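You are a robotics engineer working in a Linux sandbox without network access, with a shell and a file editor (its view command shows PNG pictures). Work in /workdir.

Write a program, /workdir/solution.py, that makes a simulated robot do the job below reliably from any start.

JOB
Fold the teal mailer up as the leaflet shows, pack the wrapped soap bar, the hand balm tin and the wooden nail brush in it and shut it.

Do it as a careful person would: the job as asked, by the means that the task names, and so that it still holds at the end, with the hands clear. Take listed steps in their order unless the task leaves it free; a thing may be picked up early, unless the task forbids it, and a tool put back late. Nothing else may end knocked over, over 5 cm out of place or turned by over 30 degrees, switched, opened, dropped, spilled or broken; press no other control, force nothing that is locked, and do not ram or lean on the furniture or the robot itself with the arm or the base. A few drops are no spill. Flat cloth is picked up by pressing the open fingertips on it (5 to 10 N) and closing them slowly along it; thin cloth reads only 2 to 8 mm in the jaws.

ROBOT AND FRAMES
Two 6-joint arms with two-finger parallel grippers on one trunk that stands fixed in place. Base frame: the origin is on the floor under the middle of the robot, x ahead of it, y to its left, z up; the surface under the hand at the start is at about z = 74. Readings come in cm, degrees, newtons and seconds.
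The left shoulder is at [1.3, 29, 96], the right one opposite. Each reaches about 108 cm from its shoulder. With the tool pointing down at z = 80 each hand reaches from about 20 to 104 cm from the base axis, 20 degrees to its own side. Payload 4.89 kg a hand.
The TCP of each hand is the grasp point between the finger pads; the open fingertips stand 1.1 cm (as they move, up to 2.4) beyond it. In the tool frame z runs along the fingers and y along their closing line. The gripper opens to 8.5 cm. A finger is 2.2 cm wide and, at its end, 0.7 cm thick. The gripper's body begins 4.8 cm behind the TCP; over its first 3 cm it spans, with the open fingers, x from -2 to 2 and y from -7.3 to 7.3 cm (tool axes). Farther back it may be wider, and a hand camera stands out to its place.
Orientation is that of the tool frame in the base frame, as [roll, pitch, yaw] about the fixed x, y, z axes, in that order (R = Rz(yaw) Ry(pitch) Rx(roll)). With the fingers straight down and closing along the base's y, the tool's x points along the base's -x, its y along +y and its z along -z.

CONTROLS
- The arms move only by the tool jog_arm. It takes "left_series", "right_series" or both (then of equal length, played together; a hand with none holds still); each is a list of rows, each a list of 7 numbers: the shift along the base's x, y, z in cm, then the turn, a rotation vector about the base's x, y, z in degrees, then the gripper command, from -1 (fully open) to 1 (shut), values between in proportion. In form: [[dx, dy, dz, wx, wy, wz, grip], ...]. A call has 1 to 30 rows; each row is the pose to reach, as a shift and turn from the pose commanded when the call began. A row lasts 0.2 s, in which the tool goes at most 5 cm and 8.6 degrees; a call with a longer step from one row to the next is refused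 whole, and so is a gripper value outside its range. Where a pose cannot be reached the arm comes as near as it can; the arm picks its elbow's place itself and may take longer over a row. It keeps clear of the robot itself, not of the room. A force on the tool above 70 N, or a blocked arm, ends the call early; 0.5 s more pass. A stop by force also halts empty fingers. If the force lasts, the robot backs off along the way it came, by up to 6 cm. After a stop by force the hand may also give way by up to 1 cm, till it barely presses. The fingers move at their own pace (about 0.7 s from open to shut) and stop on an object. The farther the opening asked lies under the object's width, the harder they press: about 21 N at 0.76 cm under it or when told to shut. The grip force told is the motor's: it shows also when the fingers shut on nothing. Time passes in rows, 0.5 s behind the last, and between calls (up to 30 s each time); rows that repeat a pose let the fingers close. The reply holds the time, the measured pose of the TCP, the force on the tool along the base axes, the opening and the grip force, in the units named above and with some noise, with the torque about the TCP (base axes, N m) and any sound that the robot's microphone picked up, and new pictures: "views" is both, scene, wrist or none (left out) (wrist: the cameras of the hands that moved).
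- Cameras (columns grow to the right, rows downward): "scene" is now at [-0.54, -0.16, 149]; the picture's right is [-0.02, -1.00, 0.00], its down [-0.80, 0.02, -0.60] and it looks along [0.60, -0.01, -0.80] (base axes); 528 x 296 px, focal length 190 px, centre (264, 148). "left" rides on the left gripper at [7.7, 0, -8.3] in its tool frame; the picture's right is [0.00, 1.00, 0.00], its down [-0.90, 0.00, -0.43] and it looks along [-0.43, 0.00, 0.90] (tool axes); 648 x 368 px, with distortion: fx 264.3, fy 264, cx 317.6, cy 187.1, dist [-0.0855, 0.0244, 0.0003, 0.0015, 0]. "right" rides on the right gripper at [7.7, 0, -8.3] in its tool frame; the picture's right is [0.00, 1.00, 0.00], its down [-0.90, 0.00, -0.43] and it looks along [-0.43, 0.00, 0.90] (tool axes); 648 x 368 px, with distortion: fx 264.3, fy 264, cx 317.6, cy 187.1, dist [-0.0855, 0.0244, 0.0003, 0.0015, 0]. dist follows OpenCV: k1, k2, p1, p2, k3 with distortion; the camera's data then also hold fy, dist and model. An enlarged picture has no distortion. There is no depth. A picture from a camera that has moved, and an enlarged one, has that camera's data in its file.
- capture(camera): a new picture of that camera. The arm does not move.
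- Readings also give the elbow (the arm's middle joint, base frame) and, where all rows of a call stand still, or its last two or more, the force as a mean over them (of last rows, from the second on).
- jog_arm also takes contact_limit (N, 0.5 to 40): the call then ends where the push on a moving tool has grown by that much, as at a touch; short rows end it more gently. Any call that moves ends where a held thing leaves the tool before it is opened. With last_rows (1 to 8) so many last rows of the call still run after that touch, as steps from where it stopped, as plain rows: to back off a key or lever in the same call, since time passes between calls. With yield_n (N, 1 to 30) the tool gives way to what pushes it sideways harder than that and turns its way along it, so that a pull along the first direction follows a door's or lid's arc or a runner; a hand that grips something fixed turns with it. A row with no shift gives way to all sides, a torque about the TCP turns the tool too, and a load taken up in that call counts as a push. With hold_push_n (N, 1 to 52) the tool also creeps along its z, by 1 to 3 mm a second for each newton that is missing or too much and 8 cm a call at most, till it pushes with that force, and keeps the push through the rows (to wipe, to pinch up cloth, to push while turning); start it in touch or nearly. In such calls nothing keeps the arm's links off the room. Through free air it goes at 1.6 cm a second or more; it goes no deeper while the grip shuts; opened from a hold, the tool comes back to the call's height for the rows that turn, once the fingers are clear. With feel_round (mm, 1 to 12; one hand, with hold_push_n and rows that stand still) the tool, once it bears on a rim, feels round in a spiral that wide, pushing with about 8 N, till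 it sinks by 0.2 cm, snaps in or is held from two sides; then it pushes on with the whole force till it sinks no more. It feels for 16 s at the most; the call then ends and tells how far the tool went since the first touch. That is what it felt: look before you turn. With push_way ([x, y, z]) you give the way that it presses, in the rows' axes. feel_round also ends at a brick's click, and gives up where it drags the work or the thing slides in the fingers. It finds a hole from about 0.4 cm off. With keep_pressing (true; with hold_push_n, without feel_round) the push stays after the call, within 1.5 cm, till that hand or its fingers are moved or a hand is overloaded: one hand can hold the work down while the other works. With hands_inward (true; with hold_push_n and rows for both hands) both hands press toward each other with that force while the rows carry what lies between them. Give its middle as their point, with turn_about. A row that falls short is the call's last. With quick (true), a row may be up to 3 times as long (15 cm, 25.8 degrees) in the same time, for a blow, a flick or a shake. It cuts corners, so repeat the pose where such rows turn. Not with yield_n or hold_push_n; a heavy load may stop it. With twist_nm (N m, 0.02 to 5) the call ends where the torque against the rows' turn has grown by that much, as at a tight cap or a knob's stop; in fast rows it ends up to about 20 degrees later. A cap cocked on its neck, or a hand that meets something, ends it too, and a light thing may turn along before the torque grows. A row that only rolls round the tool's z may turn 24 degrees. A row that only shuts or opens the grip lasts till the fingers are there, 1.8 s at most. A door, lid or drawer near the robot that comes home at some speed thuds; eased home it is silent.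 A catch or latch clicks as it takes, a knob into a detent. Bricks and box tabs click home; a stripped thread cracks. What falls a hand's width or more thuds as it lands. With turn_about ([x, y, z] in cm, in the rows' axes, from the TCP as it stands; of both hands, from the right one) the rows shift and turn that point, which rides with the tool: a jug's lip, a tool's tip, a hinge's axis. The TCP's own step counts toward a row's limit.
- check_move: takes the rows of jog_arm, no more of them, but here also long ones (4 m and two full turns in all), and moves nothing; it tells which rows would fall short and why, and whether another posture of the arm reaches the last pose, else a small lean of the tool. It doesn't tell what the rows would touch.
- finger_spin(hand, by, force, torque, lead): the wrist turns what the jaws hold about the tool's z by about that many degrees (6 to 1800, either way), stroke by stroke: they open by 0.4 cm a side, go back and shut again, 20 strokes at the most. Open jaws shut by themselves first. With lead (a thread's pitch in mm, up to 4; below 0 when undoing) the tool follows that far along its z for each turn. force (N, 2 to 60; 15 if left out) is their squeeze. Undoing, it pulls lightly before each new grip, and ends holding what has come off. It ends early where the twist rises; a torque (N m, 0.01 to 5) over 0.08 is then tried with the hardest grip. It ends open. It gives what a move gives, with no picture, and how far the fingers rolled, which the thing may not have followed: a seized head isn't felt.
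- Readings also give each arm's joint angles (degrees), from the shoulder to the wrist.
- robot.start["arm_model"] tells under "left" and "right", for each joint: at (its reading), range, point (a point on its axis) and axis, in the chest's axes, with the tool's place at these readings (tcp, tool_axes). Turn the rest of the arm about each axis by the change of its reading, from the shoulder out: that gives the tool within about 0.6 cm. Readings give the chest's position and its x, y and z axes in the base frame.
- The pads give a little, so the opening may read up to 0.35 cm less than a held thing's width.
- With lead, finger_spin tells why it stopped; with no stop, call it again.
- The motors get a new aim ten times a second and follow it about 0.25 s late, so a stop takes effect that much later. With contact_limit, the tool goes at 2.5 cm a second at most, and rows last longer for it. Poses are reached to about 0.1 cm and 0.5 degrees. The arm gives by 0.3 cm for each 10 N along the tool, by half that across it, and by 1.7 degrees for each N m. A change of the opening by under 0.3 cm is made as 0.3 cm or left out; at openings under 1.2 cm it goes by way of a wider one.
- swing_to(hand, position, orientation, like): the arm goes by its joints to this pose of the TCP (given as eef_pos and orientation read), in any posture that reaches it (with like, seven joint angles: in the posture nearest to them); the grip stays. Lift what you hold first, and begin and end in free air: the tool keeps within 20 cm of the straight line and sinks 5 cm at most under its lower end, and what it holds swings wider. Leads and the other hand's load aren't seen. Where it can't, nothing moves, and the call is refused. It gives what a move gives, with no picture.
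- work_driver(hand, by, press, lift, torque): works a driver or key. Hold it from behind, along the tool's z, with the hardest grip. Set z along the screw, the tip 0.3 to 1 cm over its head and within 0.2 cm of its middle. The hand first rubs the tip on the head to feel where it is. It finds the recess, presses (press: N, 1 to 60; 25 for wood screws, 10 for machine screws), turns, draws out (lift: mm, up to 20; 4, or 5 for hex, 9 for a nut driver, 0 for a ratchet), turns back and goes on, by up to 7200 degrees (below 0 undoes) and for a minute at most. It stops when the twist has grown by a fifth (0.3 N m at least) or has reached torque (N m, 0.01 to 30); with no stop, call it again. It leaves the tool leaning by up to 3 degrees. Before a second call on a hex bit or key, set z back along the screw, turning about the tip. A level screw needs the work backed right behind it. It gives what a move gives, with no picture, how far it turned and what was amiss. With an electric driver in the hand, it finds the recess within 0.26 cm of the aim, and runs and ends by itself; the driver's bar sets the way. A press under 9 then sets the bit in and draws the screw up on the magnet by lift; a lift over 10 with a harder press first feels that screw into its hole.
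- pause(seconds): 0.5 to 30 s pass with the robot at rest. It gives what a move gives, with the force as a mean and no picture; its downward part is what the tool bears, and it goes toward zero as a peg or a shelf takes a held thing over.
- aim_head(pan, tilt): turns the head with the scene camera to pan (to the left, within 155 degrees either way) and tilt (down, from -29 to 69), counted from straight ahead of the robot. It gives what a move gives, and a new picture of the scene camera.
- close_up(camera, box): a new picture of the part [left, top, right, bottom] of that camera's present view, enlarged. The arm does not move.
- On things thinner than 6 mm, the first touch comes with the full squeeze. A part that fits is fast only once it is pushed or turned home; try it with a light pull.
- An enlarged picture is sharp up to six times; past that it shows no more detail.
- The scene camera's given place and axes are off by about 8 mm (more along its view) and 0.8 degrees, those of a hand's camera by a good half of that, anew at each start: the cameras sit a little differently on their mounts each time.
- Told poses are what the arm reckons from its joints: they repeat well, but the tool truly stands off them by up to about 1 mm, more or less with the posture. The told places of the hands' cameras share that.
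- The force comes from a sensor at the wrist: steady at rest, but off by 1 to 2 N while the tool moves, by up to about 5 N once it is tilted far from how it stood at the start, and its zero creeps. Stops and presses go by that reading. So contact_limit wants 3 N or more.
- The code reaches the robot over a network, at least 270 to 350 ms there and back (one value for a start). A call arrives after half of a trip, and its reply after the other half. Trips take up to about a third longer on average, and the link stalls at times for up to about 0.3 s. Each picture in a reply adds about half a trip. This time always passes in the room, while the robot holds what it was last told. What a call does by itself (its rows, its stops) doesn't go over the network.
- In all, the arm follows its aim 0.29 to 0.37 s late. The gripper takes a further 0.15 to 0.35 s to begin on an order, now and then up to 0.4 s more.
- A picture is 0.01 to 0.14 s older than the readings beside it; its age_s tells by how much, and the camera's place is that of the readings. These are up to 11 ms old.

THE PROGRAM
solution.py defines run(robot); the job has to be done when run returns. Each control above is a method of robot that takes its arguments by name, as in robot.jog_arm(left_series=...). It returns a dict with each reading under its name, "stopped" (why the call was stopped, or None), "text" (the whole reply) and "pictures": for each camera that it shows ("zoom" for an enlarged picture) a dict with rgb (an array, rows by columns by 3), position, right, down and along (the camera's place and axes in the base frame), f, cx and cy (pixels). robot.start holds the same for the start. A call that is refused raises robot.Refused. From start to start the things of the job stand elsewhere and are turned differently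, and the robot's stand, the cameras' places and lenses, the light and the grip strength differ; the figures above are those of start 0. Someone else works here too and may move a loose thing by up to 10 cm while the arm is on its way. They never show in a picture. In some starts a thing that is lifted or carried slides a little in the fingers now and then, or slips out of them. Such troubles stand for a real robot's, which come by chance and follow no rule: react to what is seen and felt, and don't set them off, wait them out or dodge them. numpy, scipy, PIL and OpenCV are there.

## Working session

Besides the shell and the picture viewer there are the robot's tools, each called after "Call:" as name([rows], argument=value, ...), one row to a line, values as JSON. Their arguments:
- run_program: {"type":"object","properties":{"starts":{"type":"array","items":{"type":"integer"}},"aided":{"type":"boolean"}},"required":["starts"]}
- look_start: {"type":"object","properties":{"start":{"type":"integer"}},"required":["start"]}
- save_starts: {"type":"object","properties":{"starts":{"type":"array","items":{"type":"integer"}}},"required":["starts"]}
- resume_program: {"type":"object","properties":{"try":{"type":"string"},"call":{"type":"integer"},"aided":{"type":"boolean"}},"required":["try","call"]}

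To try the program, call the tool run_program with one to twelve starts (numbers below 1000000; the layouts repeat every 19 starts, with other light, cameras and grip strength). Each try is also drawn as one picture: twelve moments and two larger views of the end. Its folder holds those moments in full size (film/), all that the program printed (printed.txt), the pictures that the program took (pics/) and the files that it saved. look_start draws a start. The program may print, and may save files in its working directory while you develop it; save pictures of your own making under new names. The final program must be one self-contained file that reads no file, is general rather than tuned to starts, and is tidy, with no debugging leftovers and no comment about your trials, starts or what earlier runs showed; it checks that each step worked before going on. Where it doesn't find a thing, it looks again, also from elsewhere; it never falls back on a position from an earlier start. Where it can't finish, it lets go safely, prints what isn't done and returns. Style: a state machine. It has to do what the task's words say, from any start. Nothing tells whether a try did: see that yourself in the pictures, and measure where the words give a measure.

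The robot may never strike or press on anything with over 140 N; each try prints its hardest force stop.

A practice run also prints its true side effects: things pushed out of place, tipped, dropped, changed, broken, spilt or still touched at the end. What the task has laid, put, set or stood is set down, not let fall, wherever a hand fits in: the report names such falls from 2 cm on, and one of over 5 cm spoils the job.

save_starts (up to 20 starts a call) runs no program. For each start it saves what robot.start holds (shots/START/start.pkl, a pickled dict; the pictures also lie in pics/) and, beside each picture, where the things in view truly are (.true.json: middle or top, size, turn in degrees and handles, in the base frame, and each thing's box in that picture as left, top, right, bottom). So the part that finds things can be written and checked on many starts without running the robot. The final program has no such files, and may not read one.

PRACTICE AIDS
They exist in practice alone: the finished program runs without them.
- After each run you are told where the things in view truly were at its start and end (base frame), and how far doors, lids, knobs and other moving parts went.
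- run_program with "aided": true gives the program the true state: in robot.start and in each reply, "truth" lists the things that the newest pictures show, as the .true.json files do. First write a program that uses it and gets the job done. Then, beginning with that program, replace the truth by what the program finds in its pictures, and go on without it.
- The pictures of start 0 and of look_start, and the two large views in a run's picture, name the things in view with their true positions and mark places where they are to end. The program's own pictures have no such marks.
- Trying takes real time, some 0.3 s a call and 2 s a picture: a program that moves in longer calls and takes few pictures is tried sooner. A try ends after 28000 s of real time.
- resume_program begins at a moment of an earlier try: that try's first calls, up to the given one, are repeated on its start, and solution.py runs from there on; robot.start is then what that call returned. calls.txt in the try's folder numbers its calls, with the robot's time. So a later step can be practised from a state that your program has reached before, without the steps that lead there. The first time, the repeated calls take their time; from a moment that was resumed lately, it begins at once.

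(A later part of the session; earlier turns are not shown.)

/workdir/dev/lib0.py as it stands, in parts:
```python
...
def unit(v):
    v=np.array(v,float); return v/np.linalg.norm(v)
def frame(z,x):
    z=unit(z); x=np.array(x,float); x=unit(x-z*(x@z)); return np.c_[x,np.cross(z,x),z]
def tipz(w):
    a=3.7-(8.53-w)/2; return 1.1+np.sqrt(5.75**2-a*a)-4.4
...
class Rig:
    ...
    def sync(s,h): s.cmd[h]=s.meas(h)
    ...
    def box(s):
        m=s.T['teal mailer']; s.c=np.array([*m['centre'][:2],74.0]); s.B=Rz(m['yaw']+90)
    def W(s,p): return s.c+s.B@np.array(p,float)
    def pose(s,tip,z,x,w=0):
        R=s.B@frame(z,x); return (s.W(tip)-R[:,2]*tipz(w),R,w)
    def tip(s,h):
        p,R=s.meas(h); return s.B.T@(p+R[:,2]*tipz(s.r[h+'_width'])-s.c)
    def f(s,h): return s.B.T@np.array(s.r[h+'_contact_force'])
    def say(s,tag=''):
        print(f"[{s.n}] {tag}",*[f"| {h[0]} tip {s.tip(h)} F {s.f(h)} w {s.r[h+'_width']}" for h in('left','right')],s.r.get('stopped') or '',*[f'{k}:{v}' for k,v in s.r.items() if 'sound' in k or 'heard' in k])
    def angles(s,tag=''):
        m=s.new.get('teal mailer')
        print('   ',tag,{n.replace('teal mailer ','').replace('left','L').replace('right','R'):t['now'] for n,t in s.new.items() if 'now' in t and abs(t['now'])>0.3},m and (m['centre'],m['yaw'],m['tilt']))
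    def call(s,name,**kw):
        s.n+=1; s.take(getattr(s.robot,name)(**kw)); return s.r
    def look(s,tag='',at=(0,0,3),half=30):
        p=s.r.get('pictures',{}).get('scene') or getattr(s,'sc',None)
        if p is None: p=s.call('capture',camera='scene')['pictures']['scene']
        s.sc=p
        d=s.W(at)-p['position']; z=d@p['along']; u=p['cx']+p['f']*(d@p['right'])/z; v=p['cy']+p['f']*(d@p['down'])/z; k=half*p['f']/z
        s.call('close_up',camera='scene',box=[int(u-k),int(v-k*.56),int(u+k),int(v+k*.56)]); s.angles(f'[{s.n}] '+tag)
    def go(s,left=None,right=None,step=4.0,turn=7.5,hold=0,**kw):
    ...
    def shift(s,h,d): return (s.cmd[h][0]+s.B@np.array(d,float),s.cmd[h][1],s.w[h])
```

Call:
run_program(starts=[12], aided=true)

```text
start 12: the program ran to its end; ended at 40 s after 15 calls; force stops 0; side effects: gift box is still touched; picture: runs/012_start12/film.png
truly, at the start (base frame, cm): teal mailer middle [53.2, 3.0, 74.1], turned -87.0 degrees; wrapped soap bar middle [43.5, 34.6, 75.0], turned -22.0 degrees; teal mailer inside top [53.6, 3.0, 74.3], turned -87.0 degrees; hand balm tin middle [64.5, -27.9, 74.9], turned 95.0 degrees; wooden nail brush middle [45.6, -28.2, 75.0], turned -145.0 degrees; teal mailer left inner wall middle [52.1, 24.2, 74.1], turned to 0.0 degrees (shut 90.0, open 0.0); teal mailer left wall top middle [52.2, 20.7, 74.1], turned to 0.0 degrees (shut 90.0, open 0.0); teal mailer left back ear middle [62.2, 17.0, 74.1], turned to 0.0 degrees (shut 90.0, open 0.0); teal mailer left outer wall middle [52.4, 17.1, 74.1], turned to 0.0 degrees (shut 90.0, open 0.0); teal mailer left lid wing middle [72.3, 16.2, 74.1], turned to 0.0 degrees (shut 90.0, open 0.0); teal mailer left front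 ear middle [42.7, 16.0, 74.1], turned to -0.0 degrees (shut 90.0, open 0.0); teal mailer right inner wall middle [54.3, -18.2, 74.1], turned to 0.0 degrees (shut 90.0, open 0.0); leaflet middle [87.0, -32.5, 87.3], turned -94.0 degrees; teal mailer right wall top middle [54.1, -14.7, 74.1], turned to 0.0 degrees (shut 90.0, open 0.0); teal mailer back wall middle [63.1, 3.5, 74.1], turned to -0.0 degrees (shut 90.0, open 0.0); teal mailer right outer wall middle [53.9, -11.1, 74.1], turned to 0.0 degrees (shut 90.0, open 0.0)
truly, at the end (base frame, cm): teal mailer middle [53.5, 3.0, 74.1], turned -87.0 degrees; wrapped soap bar middle [43.5, 34.6, 75.0], turned -22.0 degrees; teal mailer inside top [53.9, 3.1, 74.3], turned -87.0 degrees; wooden nail brush middle [45.6, -28.2, 75.0], turned -145.0 degrees; teal mailer front wall middle [43.6, 2.5, 74.2], turned to 0.1 degrees (shut 90.0, open 0.0); teal mailer right outer wall middle [54.3, -11.0, 74.2], turned to 0.0 degrees (shut 90.0, open 0.0); teal mailer right front ear middle [44.5, -11.0, 74.2], turned to 0.0 degrees (shut 90.0, open 0.0); teal mailer back wall middle [63.4, 3.6, 74.2], turned to -0.0 degrees (shut 90.0, open 0.0); teal mailer right wall top middle [54.6, -14.6, 74.2], turned to -0.0 degrees (shut 90.0, open 0.0); teal mailer left outer wall middle [52.7, 17.1, 74.2], turned to 0.0 degrees (shut 90.0, open 0.0); teal mailer left front ear middle [43.0, 15.9, 74.2], turned to 0.0 degrees (shut 90.0, open 0.0); teal mailer right back ear middle [64.1, -9.8, 74.2], turned to 0.0 degrees (shut 90.0, open 0.0); teal mailer right inner wall middle [54.8, -18.1, 74.2], turned to -0.0 degrees (shut 90.0, open 0.0); teal mailer left wall top middle [52.5, 20.7, 74.2], turned to -0.0 degrees (shut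 90.0, open 0.0); teal mailer left back ear middle [62.5, 17.1, 74.2], turned to 0.0 degrees (shut 90.0, open 0.0); teal mailer lid middle [73.1, 4.2, 74.1], turned to 0.0 degrees (shut 90.0, open 0.0)
truly, parts that move: teal mailer left inner wall turns from 90 (shut) to 0 (open) degrees: 0 at the start, 0 to 0 on the way, 0 at the end; teal mailer left wall top turns from 90 (shut) to 0 (open) degrees: 0 at the start, 0 to 0 on the way, -0 at the end; teal mailer left back ear turns from 90 (shut) to 0 (open) degrees: 0 at the start, 0 to 0 on the way, 0 at the end; teal mailer left outer wall turns from 90 (shut) to 0 (open) degrees: 0 at the start, 0 to 0 on the way, 0 at the end; teal mailer left lid wing turns from 90 (shut) to 0 (open) degrees: 0 at the start, 0 to 0 on the way, 0 at the end; teal mailer left front ear turns from 90 (shut) to 0 (open) degrees: -0 at the start, -0 to -0 on the way, 0 at the end; teal mailer right inner wall turns from 90 (shut) to 0 (open) degrees: 0 at the start, 0 to 0 on the way, -0 at the end; teal mailer right wall top turns from 90 (shut) to 0 (open) degrees: 0 at the start, 0 to 0 on the way, -0 at the end
zero [ 1.01 -0.25 -2.73] [-0.02  0.1  -0.22]
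[4] press | l tip [-4.56 -3.95  0.89] F [-5.09  2.17 23.5 ] w 0.0 | r tip [-15.27  -4.04   1.5 ] F [-0.31 -0.18  0.6 ] w 0.0 
    in [-12.94  -4.07  -0.04] [-9.63 -1.24  1.61] L [-4.35 -3.9   0.88] [-0.18  4.22 22.3 ]
     {} ([53.4, 3.1, 74.1], -87.0, 0)
    (-12.45, 0.4) [-12.88  -4.1    0.22] [-9.89  0.05 -1.17] L [-4.32 -3.9   0.88] [ 0.61  3.97 22.2 ]
     {'front wall': 2.4} ([53.4, 3.1, 74.1], -87.0, 0)
    (-12.35, 0.8) [-12.79  -4.1    0.65] [-11.21  -1.24  -1.63] L [-4.27 -3.94  0.9 ] [ 1.78  3.31 21.7 ]
     {'front wall': 5.7} ([53.5, 3.1, 74.1], -87.0, 0)
    (-12.2, 1.3) [-12.72  -4.11   1.11] [-11.52  -3.78  -1.5 ] L [-4.26 -3.94  0.9 ] [ 2.87  3.15 21.6 ]
     {'front wall': 9.6} ([53.5, 3.1, 74.1], -87.0, 0)
    (-12.0, 1.9) [-12.04  -4.04   1.91] [-1.4   0.15 -0.5 ] L [-4.24 -3.94  0.9 ] [ 2.87  3.25 21.7 ]
     {} ([53.5, 3.1, 74.1], -87.0, 0)
    (-11.6, 2.6) [-11.67  -4.02   2.66] [ 0.07  0.08 -0.47] L [-4.24 -3.94  0.9 ] [ 2.37  3.18 21.7 ]
     {} ([53.5, 3.1, 74.1], -87.0, 0)
    (-11.0, 3.2) [-11.09  -4.05   3.19] [-0.38  0.31 -0.64] L [-4.24 -3.94  0.9 ] [ 2.38  3.38 21.9 ]
     {} ([53.5, 3.1, 74.1], -87.0, 0)
    (-10.3, 3.6) [-10.36  -3.99   3.65] [-1.19 -0.66 -0.39] L [-4.24 -3.94  0.9 ] [ 2.35  2.88 21.8 ]
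     {} ([53.5, 3.0, 74.1], -87.0, 0)
    free [-14.56  -4.05   3.03] [-0.08 -0.02  0.53] L [-4.24 -3.95  0.9 ] [ 2.38  3.38 21.9 ]
     {} ([53.5, 3.0, 74.1], -87.0, 0)
```

```bash
cd /workdir; cat > dev/e7.py <<'E'
def run(robot):
    g=Rig(robot); g.box()
    D=(0,0,-1); y=-5
    def mf(h): return g.B.T@np.array(g.r[h+'_mean force'])
    zl=(0,-0.6,-1); xl=(0,-1,0); O=8.53
    g.go(left=g.pose((-1,6,12),zl,xl,O),right=g.pose((-17,y-3,12),D,(-1,0,0)))
    g.go(left=g.pose((-1,6,2),zl,xl,O),right=g.pose((-17,y-3,1.5),D,(-1,0,0)),hold=2); print('zero',mf('left'),mf('right'))
    g.go(left=g.shift('left',(0,0,-2)),contact_limit=3,step=0.15)
    g.go(left=g.shift('left',(0,0,-1.3)),step=0.2,hold=3); g.say('press')
    def drag(tag,p,z,x,w,d):
        g.go(right=g.pose(np.array(p)+(0,0,2),z,x,w),hold=2); f0=mf('right')
        g.go(right=g.pose(p,z,x,w),step=0.3,hold=1)
        for s in(1,0):
            g.go(right=g.pose(np.array(p)+s*np.array(d),z,x,w),step=0.3); f=g.f('right')-f0; print(tag,f,round(np.hypot(*f[:2])/f[2],2),g.tip('right'))
        g.go(right=g.pose(np.array(p)+(0,0,2),z,x,w))
    drag('table',(-17,y-3,-0.4),D,(-1,0,0),0,(0,2,0))
    drag('card',(0,-14,-0.1),D,(-1,0,0),0,(0,2,0))
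    drag('card open',(0,-16,-0.1),D,(-1,0,0),O,(0,2,0))
    g.go(right=g.pose((-10,y-3,8),D,(0,-1,0),O))
    def cp(c,t):
        t=np.radians(t); z=np.array([np.sin(t),0,-np.cos(t)]); n=np.array([np.cos(t),0,np.sin(t)])
        return g.pose(np.array(c)+O/2*n,z,(0,-1,0),O)
    def pr(tag):
        print('   ',tag,g.tip('right')-(4.25,0,0.37),mf('right'),g.r['right_width'],'L',g.tip('left'),g.f('left')); g.angles()
    y=-7; t=5
    g.go(right=cp((-13.6,y,1.0),t),hold=2); pr('0')
    g.go(right=cp((-13.6,y,-0.03),t),step=0.3,hold=2); pr('down')
    g.go(right=cp((-12.75,y,-0.03),t),step=0.15,hold=3,views='scene'); pr('in')
    for x,z in((-12.7,0.4),(-12.6,0.8),(-12.5,1.3),(-12.3,1.9),(-11.9,2.6),(-11.2,3.2),(-10.5,3.6)):
        g.go(right=cp((x,y,z),t),step=0.15,hold=2,views='both'); pr((x,z))
    g.go(right=cp((-14.5,y,4),t),hold=3,step=1,views='scene'); pr('free')
E
cat dev/lib0.py dev/e7.py > solution.py
```

```text
(no output)
```

Call:
run_program(starts=[12], aided=true)

```text
start 12: the program crashed; ended at 12 s after 4 calls; force stops 0; side effects: gift box is still touched; picture: runs/013_start12/film.png
truly, at the start (base frame, cm): teal mailer middle [53.2, 3.0, 74.1], turned -87.0 degrees; wrapped soap bar middle [43.5, 34.6, 75.0], turned -22.0 degrees; teal mailer inside top [53.6, 3.0, 74.3], turned -87.0 degrees; hand balm tin middle [64.5, -27.9, 74.9], turned 95.0 degrees; wooden nail brush middle [45.6, -28.2, 75.0], turned -145.0 degrees; teal mailer left inner wall middle [52.1, 24.2, 74.1], turned to 0.0 degrees (shut 90.0, open 0.0); teal mailer left wall top middle [52.2, 20.7, 74.1], turned to 0.0 degrees (shut 90.0, open 0.0); teal mailer left back ear middle [62.2, 17.0, 74.1], turned to 0.0 degrees (shut 90.0,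 open 0.0); teal mailer left outer wall middle [52.4, 17.1, 74.1], turned to 0.0 degrees (shut 90.0, open 0.0); teal mailer left lid wing middle [72.3, 16.2, 74.1], turned to 0.0 degrees (shut 90.0, open 0.0); teal mailer left front ear middle [42.7, 16.0, 74.1], turned to -0.0 degrees (shut 90.0, open 0.0); teal mailer right inner wall middle [54.3, -18.2, 74.1], turned to 0.0 degrees (shut 90.0, open 0.0); leaflet middle [87.0, -32.5, 87.3], turned -94.0 degrees; teal mailer right wall top middle [54.1, -14.7, 74.1], turned to 0.0 degrees (shut 90.0, open 0.0); teal mailer back wall middle [63.1, 3.5, 74.1], turned to -0.0 degrees (shut 90.0, open 0.0); teal mailer right outer wall middle [53.9, -11.1, 74.1], turned to 0.0 degrees (shut 90.0, open 0.0)
truly, at the end (base frame, cm): teal mailer middle [53.2, 3.0, 74.1], turned -87.0 degrees; wrapped soap bar middle [43.5, 34.6, 75.0], turned -22.0 degrees; teal mailer inside top [53.6, 3.0, 74.3], turned -87.0 degrees; hand balm tin middle [64.5, -27.9, 74.9], turned 95.0 degrees; wooden nail brush middle [45.6, -28.2, 75.0], turned -145.0 degrees; teal mailer left outer wall middle [52.4, 17.1, 74.1], turned to 0.0 degrees (shut 90.0, open 0.0); teal mailer right front ear middle [44.1, -11.0, 74.2], turned to 0.0 degrees (shut 90.0, open 0.0); teal mailer front wall middle [43.3, 2.5, 74.2], turned to 0.0 degrees (shut 90.0, open 0.0); teal mailer left front ear middle [42.7, 16.0, 74.2], turned to 0.0 degrees (shut 90.0, open 0.0); teal mailer left wall top middle [52.2, 20.7, 74.1], turned to -0.0 degrees (shut 90.0, open 0.0); teal mailer back wall middle [63.1, 3.5, 74.1], turned to -0.0 degrees (shut 90.0, open 0.0); teal mailer left back ear middle [62.2, 17.0, 74.2], turned to 0.0 degrees (shut 90.0, open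 0.0); teal mailer left inner wall middle [52.1, 24.2, 74.2], turned to -0.0 degrees (shut 90.0, open 0.0); teal mailer right outer wall middle [53.9, -11.1, 74.2], turned to 0.0 degrees (shut 90.0, open 0.0); teal mailer right wall top middle [54.1, -14.7, 74.2], turned to -0.0 degrees (shut 90.0, open 0.0); teal mailer left lid wing middle [72.3, 16.2, 74.2], turned to 0.0 degrees (shut 90.0, open 0.0)
truly, parts that move: teal mailer left inner wall turns from 90 (shut) to 0 (open) degrees: 0 at the start, 0 to 0 on the way, -0 at the end; teal mailer left wall top turns from 90 (shut) to 0 (open) degrees: 0 at the start, 0 to 0 on the way, -0 at the end; teal mailer left back ear turns from 90 (shut) to 0 (open) degrees: 0 at the start, 0 to 0 on the way, 0 at the end; teal mailer left outer wall turns from 90 (shut) to 0 (open) degrees: 0 at the start, 0 to 0 on the way, 0 at the end; teal mailer left lid wing turns from 90 (shut) to 0 (open) degrees: 0 at the start, 0 to 0 on the way, 0 at the end; teal mailer left front ear turns from 90 (shut) to 0 (open) degrees: -0 at the start, -0 to -0 on the way, 0 at the end; teal mailer right inner wall turns from 90 (shut) to 0 (open) degrees: 0 at the start, 0 to 0 on the way, 0 at the end; teal mailer right wall top turns from 90 (shut) to 0 (open) degrees: 0 at the start, 0 to 0 on the way, -0 at the end
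zero [ 0.74 -0.1  -0.2 ] [ 0.2  -0.21 -0.35]
Traceback (most recent call last):
  File "solution.py", line 83, in run
    g.go(left=g.shift('left',(0,0,-1.3)),step=0.2,hold=3); g.say('press')
    ~~~~^^^^^^^^^^^^^^^^^^^^^^^^^^^^^^^^^^^^^^^^^^^^^^^^^
  File "solution.py", line 70, in go
    elif np.linalg.norm(s.meas(h)[0]-e[0])>1.0: raise RuntimeError(f'SHORT {h} {s.meas(h)[0]-e[0]} '+s.r['text'][-200:])
                                                ^^^^^^^^^^^^^^^^^^^^^^^^^^^^^^^^^^^^^^^^^^^^^^^^^^^^^^^^^^^^^^^^^^^^^^^^
RuntimeError: SHORT left [0.   0.02 1.24] oints allow a turn about the tool's z of: [270.0, -70.0]
chest position: [-0.06, -0.02, 96.01]
chest axes: [[1.0, 0.0, 0.0007], [0.0, 1.0, 0.0001], [-0.0007, -0.0001, 1.0]]
head pan, tilt: [4.4, 54.0]
```

```bash
cd /workdir; sed -i 's/e\[0\])>1.0: raise/e[0])>1.9: raise/' dev/lib0.py; cat dev/lib0.py dev/e7.py > solution.py
```

```text
(no output)
```

Call:
run_program(starts=[12], aided=true)

```text
start 12: the program ran to its end; ended at 79 s after 31 calls; force stops 0; side effects: gift box is still touched; picture: runs/014_start12/film.png
truly, at the start (base frame, cm): teal mailer middle [53.2, 3.0, 74.1], turned -87.0 degrees; wrapped soap bar middle [43.5, 34.6, 75.0], turned -22.0 degrees; teal mailer inside top [53.6, 3.0, 74.3], turned -87.0 degrees; hand balm tin middle [64.5, -27.9, 74.9], turned 95.0 degrees; wooden nail brush middle [45.6, -28.2, 75.0], turned -145.0 degrees; teal mailer left inner wall middle [52.1, 24.2, 74.1], turned to 0.0 degrees (shut 90.0, open 0.0); teal mailer left wall top middle [52.2, 20.7, 74.1], turned to 0.0 degrees (shut 90.0, open 0.0); teal mailer left back ear middle [62.2, 17.0, 74.1], turned to 0.0 degrees (shut 90.0, open 0.0); teal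 mailer left outer wall middle [52.4, 17.1, 74.1], turned to 0.0 degrees (shut 90.0, open 0.0); teal mailer left lid wing middle [72.3, 16.2, 74.1], turned to 0.0 degrees (shut 90.0, open 0.0); teal mailer left front ear middle [42.7, 16.0, 74.1], turned to -0.0 degrees (shut 90.0, open 0.0); teal mailer right inner wall middle [54.3, -18.2, 74.1], turned to 0.0 degrees (shut 90.0, open 0.0); leaflet middle [87.0, -32.5, 87.3], turned -94.0 degrees; teal mailer right wall top middle [54.1, -14.7, 74.1], turned to 0.0 degrees (shut 90.0, open 0.0); teal mailer back wall middle [63.1, 3.5, 74.1], turned to -0.0 degrees (shut 90.0, open 0.0); teal mailer right outer wall middle [53.9, -11.1, 74.1], turned to 0.0 degrees (shut 90.0, open 0.0)
truly, at the end (base frame, cm): teal mailer middle [53.4, 3.0, 74.1], turned -87.0 degrees; wrapped soap bar middle [43.5, 34.6, 75.0], turned -22.0 degrees; teal mailer inside top [53.8, 3.1, 74.3], turned -87.0 degrees; wooden nail brush middle [45.6, -28.2, 75.0], turned -145.0 degrees; teal mailer left outer wall middle [52.5, 17.1, 74.1], turned to 0.0 degrees (shut 90.0, open 0.0); teal mailer right front ear middle [44.4, -11.0, 74.2], turned to 0.0 degrees (shut 90.0, open 0.0); teal mailer front wall middle [43.5, 2.4, 74.2], turned to 0.0 degrees (shut 90.0, open 0.0); teal mailer left wall top middle [52.3, 20.7, 74.2], turned to -0.0 degrees (shut 90.0, open 0.0); teal mailer left front ear middle [42.8, 15.9, 74.2], turned to -0.0 degrees (shut 90.0, open 0.0); teal mailer back wall middle [63.3, 3.7, 74.1], turned to -0.0 degrees (shut 90.0, open 0.0); teal mailer left back ear middle [62.3, 17.1, 74.1], turned to 0.0 degrees (shut 90.0, open 0.0); teal mailer right outer wall middle [54.2, -11.0, 74.2], turned to 0.0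 degrees (shut 90.0, open 0.0); teal mailer left inner wall middle [52.1, 24.2, 74.2], turned to -0.0 degrees (shut 90.0, open 0.0); teal mailer right wall top middle [54.4, -14.6, 74.2], turned to -0.1 degrees (shut 90.0, open 0.0); teal mailer right inner wall middle [54.6, -18.1, 74.2], turned to 0.1 degrees (shut 90.0, open 0.0); teal mailer left lid wing middle [72.4, 16.4, 74.2], turned to 0.0 degrees (shut 90.0, open 0.0)
truly, parts that move: teal mailer left inner wall turns from 90 (shut) to 0 (open) degrees: 0 at the start, 0 to 0 on the way, -0 at the end; teal mailer left wall top turns from 90 (shut) to 0 (open) degrees: 0 at the start, 0 to 0 on the way, -0 at the end; teal mailer left back ear turns from 90 (shut) to 0 (open) degrees: 0 at the start, 0 to 0 on the way, 0 at the end; teal mailer left outer wall turns from 90 (shut) to 0 (open) degrees: 0 at the start, 0 to 0 on the way, 0 at the end; teal mailer left lid wing turns from 90 (shut) to 0 (open) degrees: 0 at the start, 0 to 0 on the way, 0 at the end; teal mailer left front ear turns from 90 (shut) to 0 (open) degrees: -0 at the start, -0 to -0 on the way, -0 at the end; teal mailer right inner wall turns from 90 (shut) to 0 (open) degrees: 0 at the start, 0 to 0.1 on the way, 0.1 at the end; teal mailer right wall top turns from 90 (shut) to 0 (open) degrees: 0 at the start, -0.1 to 0 on the way, -0.1 at the end
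zero [ 0.67 -0.15 -0.15] [ 0.35 -0.2  -0.47]
[4] press | l tip [-0.98  5.97  0.75] F [-6.17  0.82 31.4 ] w 8.55 | r tip [-17.08  -7.97   1.51] F [ 0.19 -0.21 -0.1 ] w 0.0 
table [ 0.19 -7.29 11.77] 0.62 [-17.03  -6.15  -0.06]
table [-0.68  6.67  9.97] 0.67 [-17.04  -7.68  -0.05]
card [ 1.05 -4.87  8.79] 0.57 [  0.08 -12.14   0.24]
card [0.2  5.69 8.19] 0.69 [  0.08 -13.8    0.22]
card open [ 0.04 -4.02  7.51] 0.53 [  0.03 -14.08   0.22]
card open [0.11 4.89 6.91] 0.71 [  0.08 -15.78   0.22]
    0 [-13.6   -6.99   0.99] [-0.44  0.23  0.65] 8.47 L [-0.91  5.95  0.76] [-3.88  0.5  30.9 ]
     {} ([53.2, 3.0, 74.1], -87.0, 0)
    down [-13.62  -7.02   0.  ] [0.48 0.39 1.43] 8.53 L [-0.91  5.95  0.76] [-4.07  0.61 30.8 ]
     {} ([53.2, 3.0, 74.1], -87.0, 0)
    in [-12.98  -7.06  -0.02] [-6.23 -0.77  1.78] 8.53 L [-0.87  5.97  0.76] [-2.9   0.05 30.5 ]
     {} ([53.3, 3.0, 74.1], -87.0, 0)
    (-12.7, 0.4) [-12.92  -7.04   0.28] [-5.77 -2.21  0.08] 8.53 L [-0.87  5.97  0.78] [-1.99  0.2  30.4 ]
     {'front wall': 2.5} ([53.3, 3.0, 74.1], -87.0, 0)
    (-12.6, 0.8) [-12.88  -7.07   0.62] [-5.56 -2.07 -1.04] 8.53 L [-0.86  5.97  0.78] [-2.28  0.52 30.5 ]
     {'front wall': 5.7} ([53.3, 3.0, 74.1], -87.0, 0)
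    (-12.5, 1.3) [-12.77  -7.06   1.08] [-5.13 -0.53 -1.63] 8.53 L [-0.85  5.98  0.78] [-2.27  0.62 30.4 ]
     {'front wall': 9.4} ([53.3, 3.0, 74.1], -87.0, 0)
    (-12.3, 1.9) [-12.3   -6.94   1.86] [-0.14  0.58  0.58] 8.47 L [-0.85  5.98  0.78] [-2.09  0.31 30.6 ]
     {} ([53.4, 3.0, 74.1], -86.0, 0)
    (-11.9, 2.6) [-11.89  -6.97   2.56] [-0.03  0.02  0.51] 8.47 L [-0.84  5.98  0.78] [-1.68  0.49 30.8 ]
     {} ([53.4, 3.0, 74.1], -86.0, 0)
    (-11.2, 3.2) [-11.16  -7.01   3.12] [0.05 0.71 1.14] 8.47 L [-0.84  5.98  0.78] [-1.78  0.39 30.5 ]
     {} ([53.4, 3.0, 74.1], -87.0, 0)
    (-10.5, 3.6) [-10.49  -6.97   3.57] [-0.53  0.49  0.52] 8.47 L [-0.84  5.98  0.78] [-1.88  0.5  30.4 ]
     {} ([53.4, 3.0, 74.1], -87.0, 0)
    free [-14.48  -7.     3.9 ] [0.92 0.05 0.43] 8.47 L [-0.84  5.98  0.78] [-0.5  -0.07 30.9 ]
     {} ([53.4, 3.0, 74.1], -87.0, 0)
```

```bash
cd /workdir
cat > dev/e8.py <<'E'
def rot(axis,d): return Rot.from_rotvec(unit(axis)*np.radians(d)).as_matrix()
def run(robot):
    g=Rig(robot); g.box()
    D=(0,0,-1); O=8.53; Z=np.array([0,0,1.])
    def mf(h): return g.B.T@np.array(g.r[h+'_mean force'])
    def at(c,R,ct,w): return (g.W(c)-g.B@R@np.array(ct),g.B@R,w)
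    def pr(tag): print('   ',tag,g.tip('right'),mf('right'),'L',g.tip('left'),g.f('left')); g.angles()
    zl=(0,-0.9,-1); xl=(0,-1,0)
    n=np.array([0,1.,0]); w=4.6; e=np.array([-1.,0,0])   # B lies along e from A
    R0=frame(D,n); s=-np.sign(R0[:,1]@e); cA=(1.1,s*(w/2+0.3),tipz(w))
    k=np.sign(np.cross(Z,e)@n)   # +yaw carries B inward if k>0
    def ori(yaw,dip,tilt): return rot(np.cross(n,Z),tilt)@rot(np.cross(Z,e),dip)@rot(Z,k*yaw)@R0
    E=np.array([0.,-24.4,0])
    g.go(left=g.pose((0,-4,12),zl,xl,O),right=at(E-0.7*n+12*Z,ori(-6,0,0),cA,w))
    g.go(left=g.pose((0,-4,2),zl,xl,O),right=at(E-0.7*n+1*Z,ori(-6,0,0),cA,w),hold=2); pr('zero')
    g.go(left=g.shift('left',(0,0,-2)),contact_limit=3,step=0.15)
    g.go(left=g.shift('left',(0,0,-0.8)),step=0.2,hold=3); g.say('press')
    g.go(right=at(E-0.7*n-0.03*Z,ori(-6,0,0),cA,w),step=0.3,hold=1)
    g.go(right=at(E+0.2*n-0.03*Z,ori(-6,0,0),cA,w),step=0.2,hold=2); pr('in')
    g.go(right=[at(E+d*n+h*Z,ori(-6,0,0),cA,w) for d,h in((0.3,1),(0.5,2),(0.8,3.2))],step=0.4,hold=2,views='both'); pr('up')
    P=E+0.8*n+3.2*Z
    g.go(right=[at(P,ori(-6,17,0),cA,w),at(P,ori(-6,17,45),cA,w)],turn=6,hold=2,views='both'); pr('dip')
    g.go(right=[at(P+0.3*Z,ori(6,17,45),cA,w),at(P+2*n,ori(6,0,45),cA,w)],step=0.5,turn=4,hold=2,views='both'); pr('under')
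    H=np.array([0,-10.83,0.08])
    def pt(a,r): 
        a=np.radians(a); return H+r*(-n*np.cos(a)+Z*np.sin(a))
    c=(1.1,0,tipz(w)); R=ori(0,0,45)
    for a in(30,45,60,75):
        g.go(right=[at(pt(b,10.5),R,c,w) for b in range(15,a+1,5)],step=1.5,hold=2,views='scene'); pr(a)
        if a==60: g.look()
        g.go(right=[at(pt(b,10.5),R,c,w) for b in range(a,14,-5)]+[at(pt(10,10.5),R,c,w)],step=1.5,hold=2,views='scene'); pr('free')
E
cat dev/lib0.py dev/e8.py > solution.py
```

```text
(no output)
```

Call:
run_program(starts=[12], aided=true)

```text
start 12: the program ran to its end; ended at 56 s after 18 calls; force stops 0; side effects: gift box is still touched; picture: runs/015_start12/film.png
truly, at the start (base frame, cm): teal mailer middle [53.2, 3.0, 74.1], turned -87.0 degrees; wrapped soap bar middle [43.5, 34.6, 75.0], turned -22.0 degrees; teal mailer inside top [53.6, 3.0, 74.3], turned -87.0 degrees; hand balm tin middle [64.5, -27.9, 74.9], turned 95.0 degrees; wooden nail brush middle [45.6, -28.2, 75.0], turned -145.0 degrees; teal mailer left inner wall middle [52.1, 24.2, 74.1], turned to 0.0 degrees (shut 90.0, open 0.0); teal mailer left wall top middle [52.2, 20.7, 74.1], turned to 0.0 degrees (shut 90.0, open 0.0); teal mailer left back ear middle [62.2, 17.0, 74.1], turned to 0.0 degrees (shut 90.0, open 0.0); teal mailer left outer wall middle [52.4, 17.1, 74.1], turned to 0.0 degrees (shut 90.0, open 0.0); teal mailer left lid wing middle [72.3, 16.2, 74.1], turned to 0.0 degrees (shut 90.0, open 0.0); teal mailer left front ear middle [42.7, 16.0, 74.1], turned to -0.0 degrees (shut 90.0, open 0.0); teal mailer right inner wall middle [54.3, -18.2, 74.1], turned to 0.0 degrees (shut 90.0, open 0.0); leaflet middle [87.0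, -32.5, 87.3], turned -94.0 degrees; teal mailer right wall top middle [54.1, -14.7, 74.1], turned to 0.0 degrees (shut 90.0, open 0.0); teal mailer back wall middle [63.1, 3.5, 74.1], turned to -0.0 degrees (shut 90.0, open 0.0); teal mailer right outer wall middle [53.9, -11.1, 74.1], turned to 0.0 degrees (shut 90.0, open 0.0)
truly, at the end (base frame, cm): teal mailer middle [53.2, 3.0, 74.1], turned -87.0 degrees; wrapped soap bar middle [43.5, 34.6, 75.0], turned -22.0 degrees; teal mailer inside top [53.6, 3.0, 74.3], turned -87.0 degrees; hand balm tin middle [64.5, -27.9, 74.9], turned 95.0 degrees; wooden nail brush middle [45.6, -28.2, 75.0], turned -145.0 degrees; teal mailer right inner wall middle [54.2, -16.2, 80.2], turned to 1.4 degrees (shut 90.0, open 0.0); teal mailer right wall top middle [54.1, -13.4, 78.1], turned to 1.3 degrees (shut 90.0, open 0.0); teal mailer right outer wall middle [53.9, -10.5, 76.0], turned to 34.9 degrees (shut 90.0, open 0.0); teal mailer front wall middle [43.3, 2.5, 74.1], turned to 0.0 degrees (shut 90.0, open 0.0); teal mailer back wall middle [63.1, 3.6, 74.1], turned to 0.0 degrees (shut 90.0, open 0.0); teal mailer right front ear middle [44.2, -11.0, 74.1], turned to 0.0 degrees (shut 90.0, open 0.0); teal mailer right back ear middle [63.7, -9.9, 74.1], turned to 0.0 degrees (shut 90.0, open 0.0); teal mailer left outer wall middle [52.4, 17.1, 74.1], turned to 0.0 degrees (shut 90.0, open 0.0); teal mailer left front ear middle [42.7, 16.0, 74.2], turned to 0.0 degrees (shut 90.0, open 0.0); teal mailer left back ear middle [62.2, 17.0, 74.1], turned to 0.0 degrees (shut 90.0, open 0.0); teal mailer lid middle [72.8, 4.1, 74.1], turned to -0.0 degrees (shut 90.0, open 0.0)
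truly, parts that move: teal mailer left inner wall turns from 90 (shut) to 0 (open) degrees: 0 at the start, 0 to 0 on the way, 0 at the end; teal mailer left wall top turns from 90 (shut) to 0 (open) degrees: 0 at the start, 0 to 0 on the way, 0 at the end; teal mailer left back ear turns from 90 (shut) to 0 (open) degrees: 0 at the start, 0 to 0 on the way, 0 at the end; teal mailer left outer wall turns from 90 (shut) to 0 (open) degrees: 0 at the start, 0 to 0 on the way, 0 at the end; teal mailer left lid wing turns from 90 (shut) to 0 (open) degrees: 0 at the start, 0 to 0 on the way, 0 at the end; teal mailer left front ear turns from 90 (shut) to 0 (open) degrees: -0 at the start, -0 to -0 on the way, 0 at the end; teal mailer right inner wall turns from 90 (shut) to 0 (open) degrees: 0 at the start, 0 to 8.8 on the way, 1.4 at the end; teal mailer right wall top turns from 90 (shut) to 0 (open) degrees: 0 at the start, 0 to 9.1 on the way, 1.3 at the end

     {} ([53.2, 3.0, 74.1], -87.0, 0)
[4] press | l tip [ 0.   -4.    0.96] F [-3.01 -0.14 20.1 ] w 8.55 | r tip [ -2.57 -26.44   1.02] F [-0.42 -0.28 -0.2 ] w 4.55 
    in [ -2.58 -25.63  -0.02] [-1.57 -5.06 -0.42] L [ 0.   -4.    0.96] [-2.89  0.25 19.7 ]
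     {} ([53.2, 3.0, 74.1], -87.0, 0)
    up [ -2.57 -25.09   3.25] [ 0.89 -6.05  0.4 ] L [ 0.   -3.99  0.96] [-3.19  0.37 20.2 ]
     {'R inner wall': 8.6, 'R wall top': 9.0, 'R outer wall': 5.5} ([53.2, 3.0, 74.1], -87.0, 0)
    dip [ -2.45 -24.15   1.84] [ 1.45 -3.38 -0.03] L [ 0.01 -3.99  0.96] [-2.8   0.05 19.6 ]
     {'R inner wall': 8.8, 'R wall top': 9.1, 'R outer wall': 5.1} ([53.2, 3.0, 74.1], -87.0, 0)
    under [ -2.77 -22.17   2.66] [ 1.4  -2.31 -2.97] L [ 0.01 -3.98  0.96] [-2.9   0.05 20.3 ]
     {'R inner wall': 8.1, 'R wall top': 8.9, 'R outer wall': 15.8} ([53.2, 3.0, 74.1], -87.0, 0)
    30 [ -0.08 -20.64   4.54] [ 1.48 -1.91 -3.37] L [ 0.01 -3.98  0.96] [-2.39  0.23 19.9 ]
     {'R inner wall': 7.5, 'R wall top': 8.3, 'R outer wall': 26.0} ([53.2, 3.0, 74.1], -87.0, 0)
    free [ -0.06 -21.96   1.12] [ 1.75 -2.06 -2.99] L [ 0.01 -3.98  0.96] [-2.7   0.14 20.1 ]
     {'R inner wall': 3.7, 'R wall top': 3.9, 'R outer wall': 15.5} ([53.2, 3.0, 74.1], -87.0, 0)
    45 [ -0.11 -19.02   6.72] [ 2.52 -2.45 -3.31] L [ 0.02 -3.98  0.96] [-2.48  0.53 19.8 ]
     {'R inner wall': 6.3, 'R wall top': 7.2, 'R outer wall': 40.8} ([53.2, 3.0, 74.1], -87.0, 0)
    free [ -0.11 -21.96   1.13] [ 1.65 -1.12 -2.76] L [ 0.02 -3.98  0.96] [-2.09  0.21 19.6 ]
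     {'R inner wall': 1.4, 'R wall top': 1.4, 'R outer wall': 18.0} ([53.2, 3.0, 74.1], -87.0, 0)
    60 [ -0.1  -16.88   8.4 ] [ 1.49 -2.12 -3.69] L [ 0.02 -3.98  0.96] [-2.4   0.13 20.  ]
     {'R inner wall': 4.1, 'R wall top': 4.8, 'R outer wall': 57.4} ([53.2, 3.0, 74.1], -87.0, 0)
    [15]  {'R inner wall': 4.1, 'R wall top': 4.8, 'R outer wall': 57.4} ([53.2, 3.0, 74.1], -87.0, 0)
    free [ -0.12 -21.87   1.2 ] [ 2.2  -0.84 -2.51] L [ 0.02 -3.98  0.96] [-2.2   0.02 19.8 ]
     {'R inner wall': 1.3, 'R wall top': 1.3, 'R outer wall': 27.0} ([53.2, 3.0, 74.1], -87.0, 0)
    75 [ -0.14 -14.37   9.47] [ 1.63 -1.69 -2.73] L [ 0.03 -3.98  0.96] [-2.1   0.01 19.9 ]
     {'R inner wall': 3.1, 'R wall top': 4.0, 'R outer wall': 72.9} ([53.2, 3.0, 74.1], -87.0, 0)
    free [ -0.13 -21.91   1.13] [ 1.32 -1.25 -2.83] L [ 0.03 -3.98  0.96] [-2.07  0.61 19.7 ]
     {'R inner wall': 1.4, 'R wall top': 1.3, 'R outer wall': 34.9} ([53.2, 3.0, 74.1], -87.0, 0)
```

```bash
cd /workdir
cat >> dev/lib0.py <<'E'
def rot(axis,d): return Rot.from_rotvec(unit(axis)*np.radians(d)).as_matrix()
Z=np.array([0,0,1.]); D=(0,0,-1); O=8.53
def _mf(s,h): return s.B.T@np.array(s.r.get(h+'_mean force',s.r[h+'_contact_force']))
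def _at(s,c,R,ct,w): return (s.W(c)-s.B@R@np.array(ct),s.B@R,w)
def _pr(s,tag): print('   ',tag,'R',s.tip('right'),s.mf('right'),'L',s.tip('left'),s.mf('left'),s.r.get('stopped') or '',*[l for l in s.r['text'].split('\n') if 'click' in l or 'sound' in l or 'hear' in l]); s.angles()
def _press(s,h,d=0.8):
    s.go(**{h:s.shift(h,(0,0,-2.5))},contact_limit=3,step=0.2); s.go(**{h:s.shift(h,(0,0,-d))},step=0.3,hold=1)
def _up(s,h,d=3):
    s.go(**{h:s.shift(h,(0,0,d))},hold=2); s.sync(h)
Rig.mf=_mf; Rig.at=_at; Rig.pr=_pr; Rig.press=_press; Rig.up=_up
E
cat > dev/e9.py <<'E'
def run(robot):
    g=Rig(robot); g.box()
    g.up('left'); g.sync('right')
    zl=(0,-0.9,-1); xl=(0,-1,0)
    g.go(left=g.pose((0,8,2),zl,xl,O)); g.press('left')
    n=np.array([0,1.,0]); H=np.array([0,-10.83,0.08]); w=0
    def pt(a,r): 
        a=np.radians(a); return H+r*(-n*np.cos(a)+Z*np.sin(a))+0.16*(-n*np.sin(a)-Z*np.cos(a))
    R=rot(np.cross(n,Z),45)@frame(D,n)
    def P(a): return g.at(pt(a,5.3),R,(1.1 if a<135 else -1.1,0,2.35),0)
    g.go(right=P(35),step=1,hold=3); g.pr('zero')
    for a,dw in((90,0),(90,20),(120,0),(150,0),(175,0),(175,20)):
        g.go(right=[P(b) for b in range(35,a+1,5)],step=1.5,hold=2,views='scene'); g.pr(a)
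        if dw: g.call('pause',seconds=dw)
        g.go(right=[P(b) for b in range(a,34,-15)]+[P(35)],step=2,hold=2,views='scene'); g.pr('free')
    g.call('pause',seconds=30); g.look()
    g.call('pause',seconds=30); g.look()
E
cat dev/lib0.py dev/e9.py > solution.py
```

```text
(no output)
```

Call:
resume_program(try="015_start12", call=18, aided=true)

```text
start 12: the program crashed; ended at 126 s after 15 calls; force stops 0; side effects: gift box is still touched; gift box right side is still touched; picture: runs/016_start12/film.png
truly, at the start (base frame, cm): teal mailer middle [53.2, 3.0, 74.1], turned -87.0 degrees; wrapped soap bar middle [43.5, 34.6, 75.0], turned -22.0 degrees; teal mailer inside top [53.6, 3.0, 74.3], turned -87.0 degrees; hand balm tin middle [64.5, -27.9, 74.9], turned 95.0 degrees; wooden nail brush middle [45.6, -28.2, 75.0], turned -145.0 degrees; teal mailer left inner wall middle [52.1, 24.2, 74.1], turned to 0.0 degrees (shut 90.0, open 0.0); teal mailer left wall top middle [52.2, 20.7, 74.1], turned to 0.0 degrees (shut 90.0, open 0.0); teal mailer left back ear middle [62.2, 17.0, 74.1], turned to 0.0 degrees (shut 90.0, open 0.0); teal mailer left outer wall middle [52.4, 17.1, 74.1], turned to 0.0 degrees (shut 90.0, open 0.0); teal mailer left lid wing middle [72.3, 16.2, 74.1], turned to 0.0 degrees (shut 90.0, open 0.0); teal mailer left front ear middle [42.7, 16.0, 74.1], turned to -0.0 degrees (shut 90.0, open 0.0); teal mailer right inner wall middle [54.3, -18.2, 74.1], turned to 0.0 degrees (shut 90.0, open 0.0); leaflet middle [87.0, -32.5, 87.3], turned -94.0 degrees; teal mailer right wall top middle [54.1, -14.7, 74.1], turned to 0.0 degrees (shut 90.0, open 0.0); teal mailer back wall middle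 [63.1, 3.5, 74.1], turned to -0.0 degrees (shut 90.0, open 0.0); teal mailer right outer wall middle [53.9, -11.1, 74.1], turned to 0.0 degrees (shut 90.0, open 0.0)
truly, at the end (base frame, cm): teal mailer middle [53.3, 3.1, 74.1], turned -87.0 degrees; wrapped soap bar middle [43.5, 34.6, 75.0], turned -22.0 degrees; teal mailer inside top [53.7, 3.2, 74.3], turned -87.0 degrees; wooden nail brush middle [45.6, -28.2, 75.0], turned -145.0 degrees; teal mailer right wall top middle [53.5, -1.8, 77.7], turned to 1.2 degrees (shut 90.0, open 0.0); teal mailer right outer wall middle [53.7, -4.9, 75.8], turned to 148.7 degrees (shut 90.0, open 0.0); teal mailer right inner wall middle [53.4, 1.3, 79.4], turned to 1.2 degrees (shut 90.0, open 0.0); teal mailer left outer wall middle [52.5, 17.2, 74.2], turned to 0.1 degrees (shut 90.0, open 0.0); teal mailer left wall top middle [52.3, 20.8, 74.2], turned to -0.0 degrees (shut 90.0, open 0.0); teal mailer left front ear middle [42.8, 16.1, 74.2], turned to 0.0 degrees (shut 90.0, open 0.0); teal mailer left back ear middle [62.3, 17.1, 74.1], turned to 0.0 degrees (shut 90.0, open 0.0); teal mailer right front ear middle [44.3, -10.9, 74.2], turned to 0.0 degrees (shut 90.0, open 0.0); teal mailer left inner wall middle [52.1, 24.3, 74.2], turned to -0.0 degrees (shut 90.0, open 0.0); teal mailer right back ear middle [63.8, -9.8, 74.2], turned to 0.0 degrees (shut 90.0, open 0.0); teal mailer front wall middle [43.4, 2.6, 74.1], turned to 0.0 degrees (shut 90.0, open 0.0); teal mailer back wall middle [63.2, 3.7, 74.1], turned to -0.0 degrees (shut 90.0, open 0.0)
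truly, parts that move: teal mailer left inner wall turns from 90 (shut) to 0 (open) degrees: 0 at the start, 0 to 0 on the way, -0 at the end; teal mailer left wall top turns from 90 (shut) to 0 (open) degrees: 0 at the start, 0 to 0 on the way, -0 at the end; teal mailer left back ear turns from 90 (shut) to 0 (open) degrees: 0 at the start, 0 to 0 on the way, 0 at the end; teal mailer left outer wall turns from 90 (shut) to 0 (open) degrees: 0 at the start, 0 to 0.1 on the way, 0.1 at the end; teal mailer left lid wing turns from 90 (shut) to 0 (open) degrees: 0 at the start, 0 to 0 on the way, 0 at the end; teal mailer left front ear turns from 90 (shut) to 0 (open) degrees: -0 at the start, -0 to -0 on the way, 0 at the end; teal mailer right inner wall turns from 90 (shut) to 0 (open) degrees: 0 at the start, 0 to 8.8 on the way, 1.2 at the end; teal mailer right wall top turns from 90 (shut) to 0 (open) degrees: 0 at the start, 0 to 9.1 on the way, 1.2 at the end
1.76   4.57] [ 2.16 -3.83 -2.65] L [-0.01  7.95  0.97] [-2.99 -0.75 19.67] 
     {'R wall top': 1.3, 'R outer wall': 89.2, 'R inner wall': 1.4} ([53.2, 3.0, 74.1], -87.0, 0)
    free R [ -0.02 -15.95   2.18] [ 1.61 -1.27 -1.91] L [-0.01  7.95  0.97] [-2.94 -0.58 19.63] 
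     {'R wall top': 1.3, 'R inner wall': 1.4, 'R outer wall': 43.5} ([53.2, 3.0, 74.1], -87.0, 0)
    90 R [ -0.03 -11.77   4.58] [ 1.8  -2.86 -2.13] L [-0.01  7.96  0.97] [-2.7  -0.77 19.61] 
     {'R wall top': 1.3, 'R outer wall': 89.4, 'R inner wall': 1.3} ([53.2, 3.0, 74.1], -87.0, 0)
    free R [ -0.01 -16.     2.2 ] [ 1.48 -1.36 -2.85] L [0.01 7.98 0.97] [-2.25 -0.64 19.48] 
     {'R wall top': 1.3, 'R inner wall': 1.3, 'R outer wall': 49.8} ([53.2, 3.0, 74.1], -87.0, 0)
    120 R [-0.03 -9.08  3.95] [ 2.25 -2.23 -1.73] L [0.01 7.99 0.97] [-2.02 -0.67 19.38] 
     {'R outer wall': 119.5, 'R wall top': 1.3, 'R inner wall': 1.3} ([53.2, 3.0, 74.1], -87.0, 0)
    free R [  0.01 -16.02   2.16] [ 1.62 -1.01 -2.59] L [0.01 7.99 0.97] [-2.11 -0.58 19.43] 
     {'R wall top': 1.3, 'R outer wall': 60.8, 'R inner wall': 1.3} ([53.2, 3.0, 74.1], -87.0, 0)
    150 R [-0.01 -5.91  4.11] [ -3.84 -14.16  11.64] L [0.03 8.01 0.98] [-1.    0.26 18.52] 
     {'R wall top': 1.2, 'R outer wall': 142.2, 'R inner wall': 1.3} ([53.2, 3.1, 74.1], -87.0, 0)
    free R [ -0.05 -16.02   2.23] [ 2.1  -0.99 -2.81] L [0.02 8.01 0.97] [-1.85  0.04 19.24] 
     {'R wall top': 1.2, 'R outer wall': 76.1, 'R inner wall': 1.2} ([53.2, 3.1, 74.1], -87.0, 0)
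Traceback (most recent call last):
  File "solution.py", line 97, in run
    g.go(right=[P(b) for b in range(35,a+1,5)],step=1.5,hold=2,views='scene'); g.pr(a)
    ~~~~^^^^^^^^^^^^^^^^^^^^^^^^^^^^^^^^^^^^^^^^^^^^^^^^^^^^^^^^^^^^^^^^^^^^^
  File "solution.py", line 70, in go
    elif np.linalg.norm(s.meas(h)[0]-e[0])>1.9: raise RuntimeError(f'SHORT {h} {s.meas(h)[0]-e[0]} '+s.r['text'][-200:])
                                                ^^^^^^^^^^^^^^^^^^^^^^^^^^^^^^^^^^^^^^^^^^^^^^^^^^^^^^^^^^^^^^^^^^^^^^^^
RuntimeError: SHORT right [ 0.04 -0.79  2.21] oints allow a turn about the tool's z of: [70.0, -270.0]
chest position: [-0.15, -0.04, 95.99]
chest axes: [[1.0, 0.0, 0.0016], [0.0, 1.0, 0.0005], [-0.0016, -0.0005, 1.0]]
head pan, tilt: [4.4, 54.0]
```

```bash
cd /workdir; python3 - <<'E'
s=open('dev/e9.py').read()
s=s[:s.index("    for a,dw")]+'''    for a,dw in((130,0),(130,0),(130,5),(130,20),(130,60),(137,0),(137,30)):
        g.go(right=[P(b) for b in range(35,a,15)]+[P(a)],step=2,hold=1,views='scene'); g.pr((a,dw))
        while dw>0: g.call('pause',seconds=min(dw,30)); dw-=30
        g.go(right=[P(b) for b in range(a,50,-15)]+[P(50)],step=2,hold=1,views='scene'); g.pr('free')
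    g.call('pause',seconds=30); g.look()
    g.call('pause',seconds=30); g.look()
'''
s=s.replace("1.1 if a<135 else -1.1","1.1").replace("range(35,a,15)","range(50,a,15)")
open('dev/e9.py','w').write(s)
E
cat dev/lib0.py dev/e9.py > solution.py
```

```text
(no output)
```

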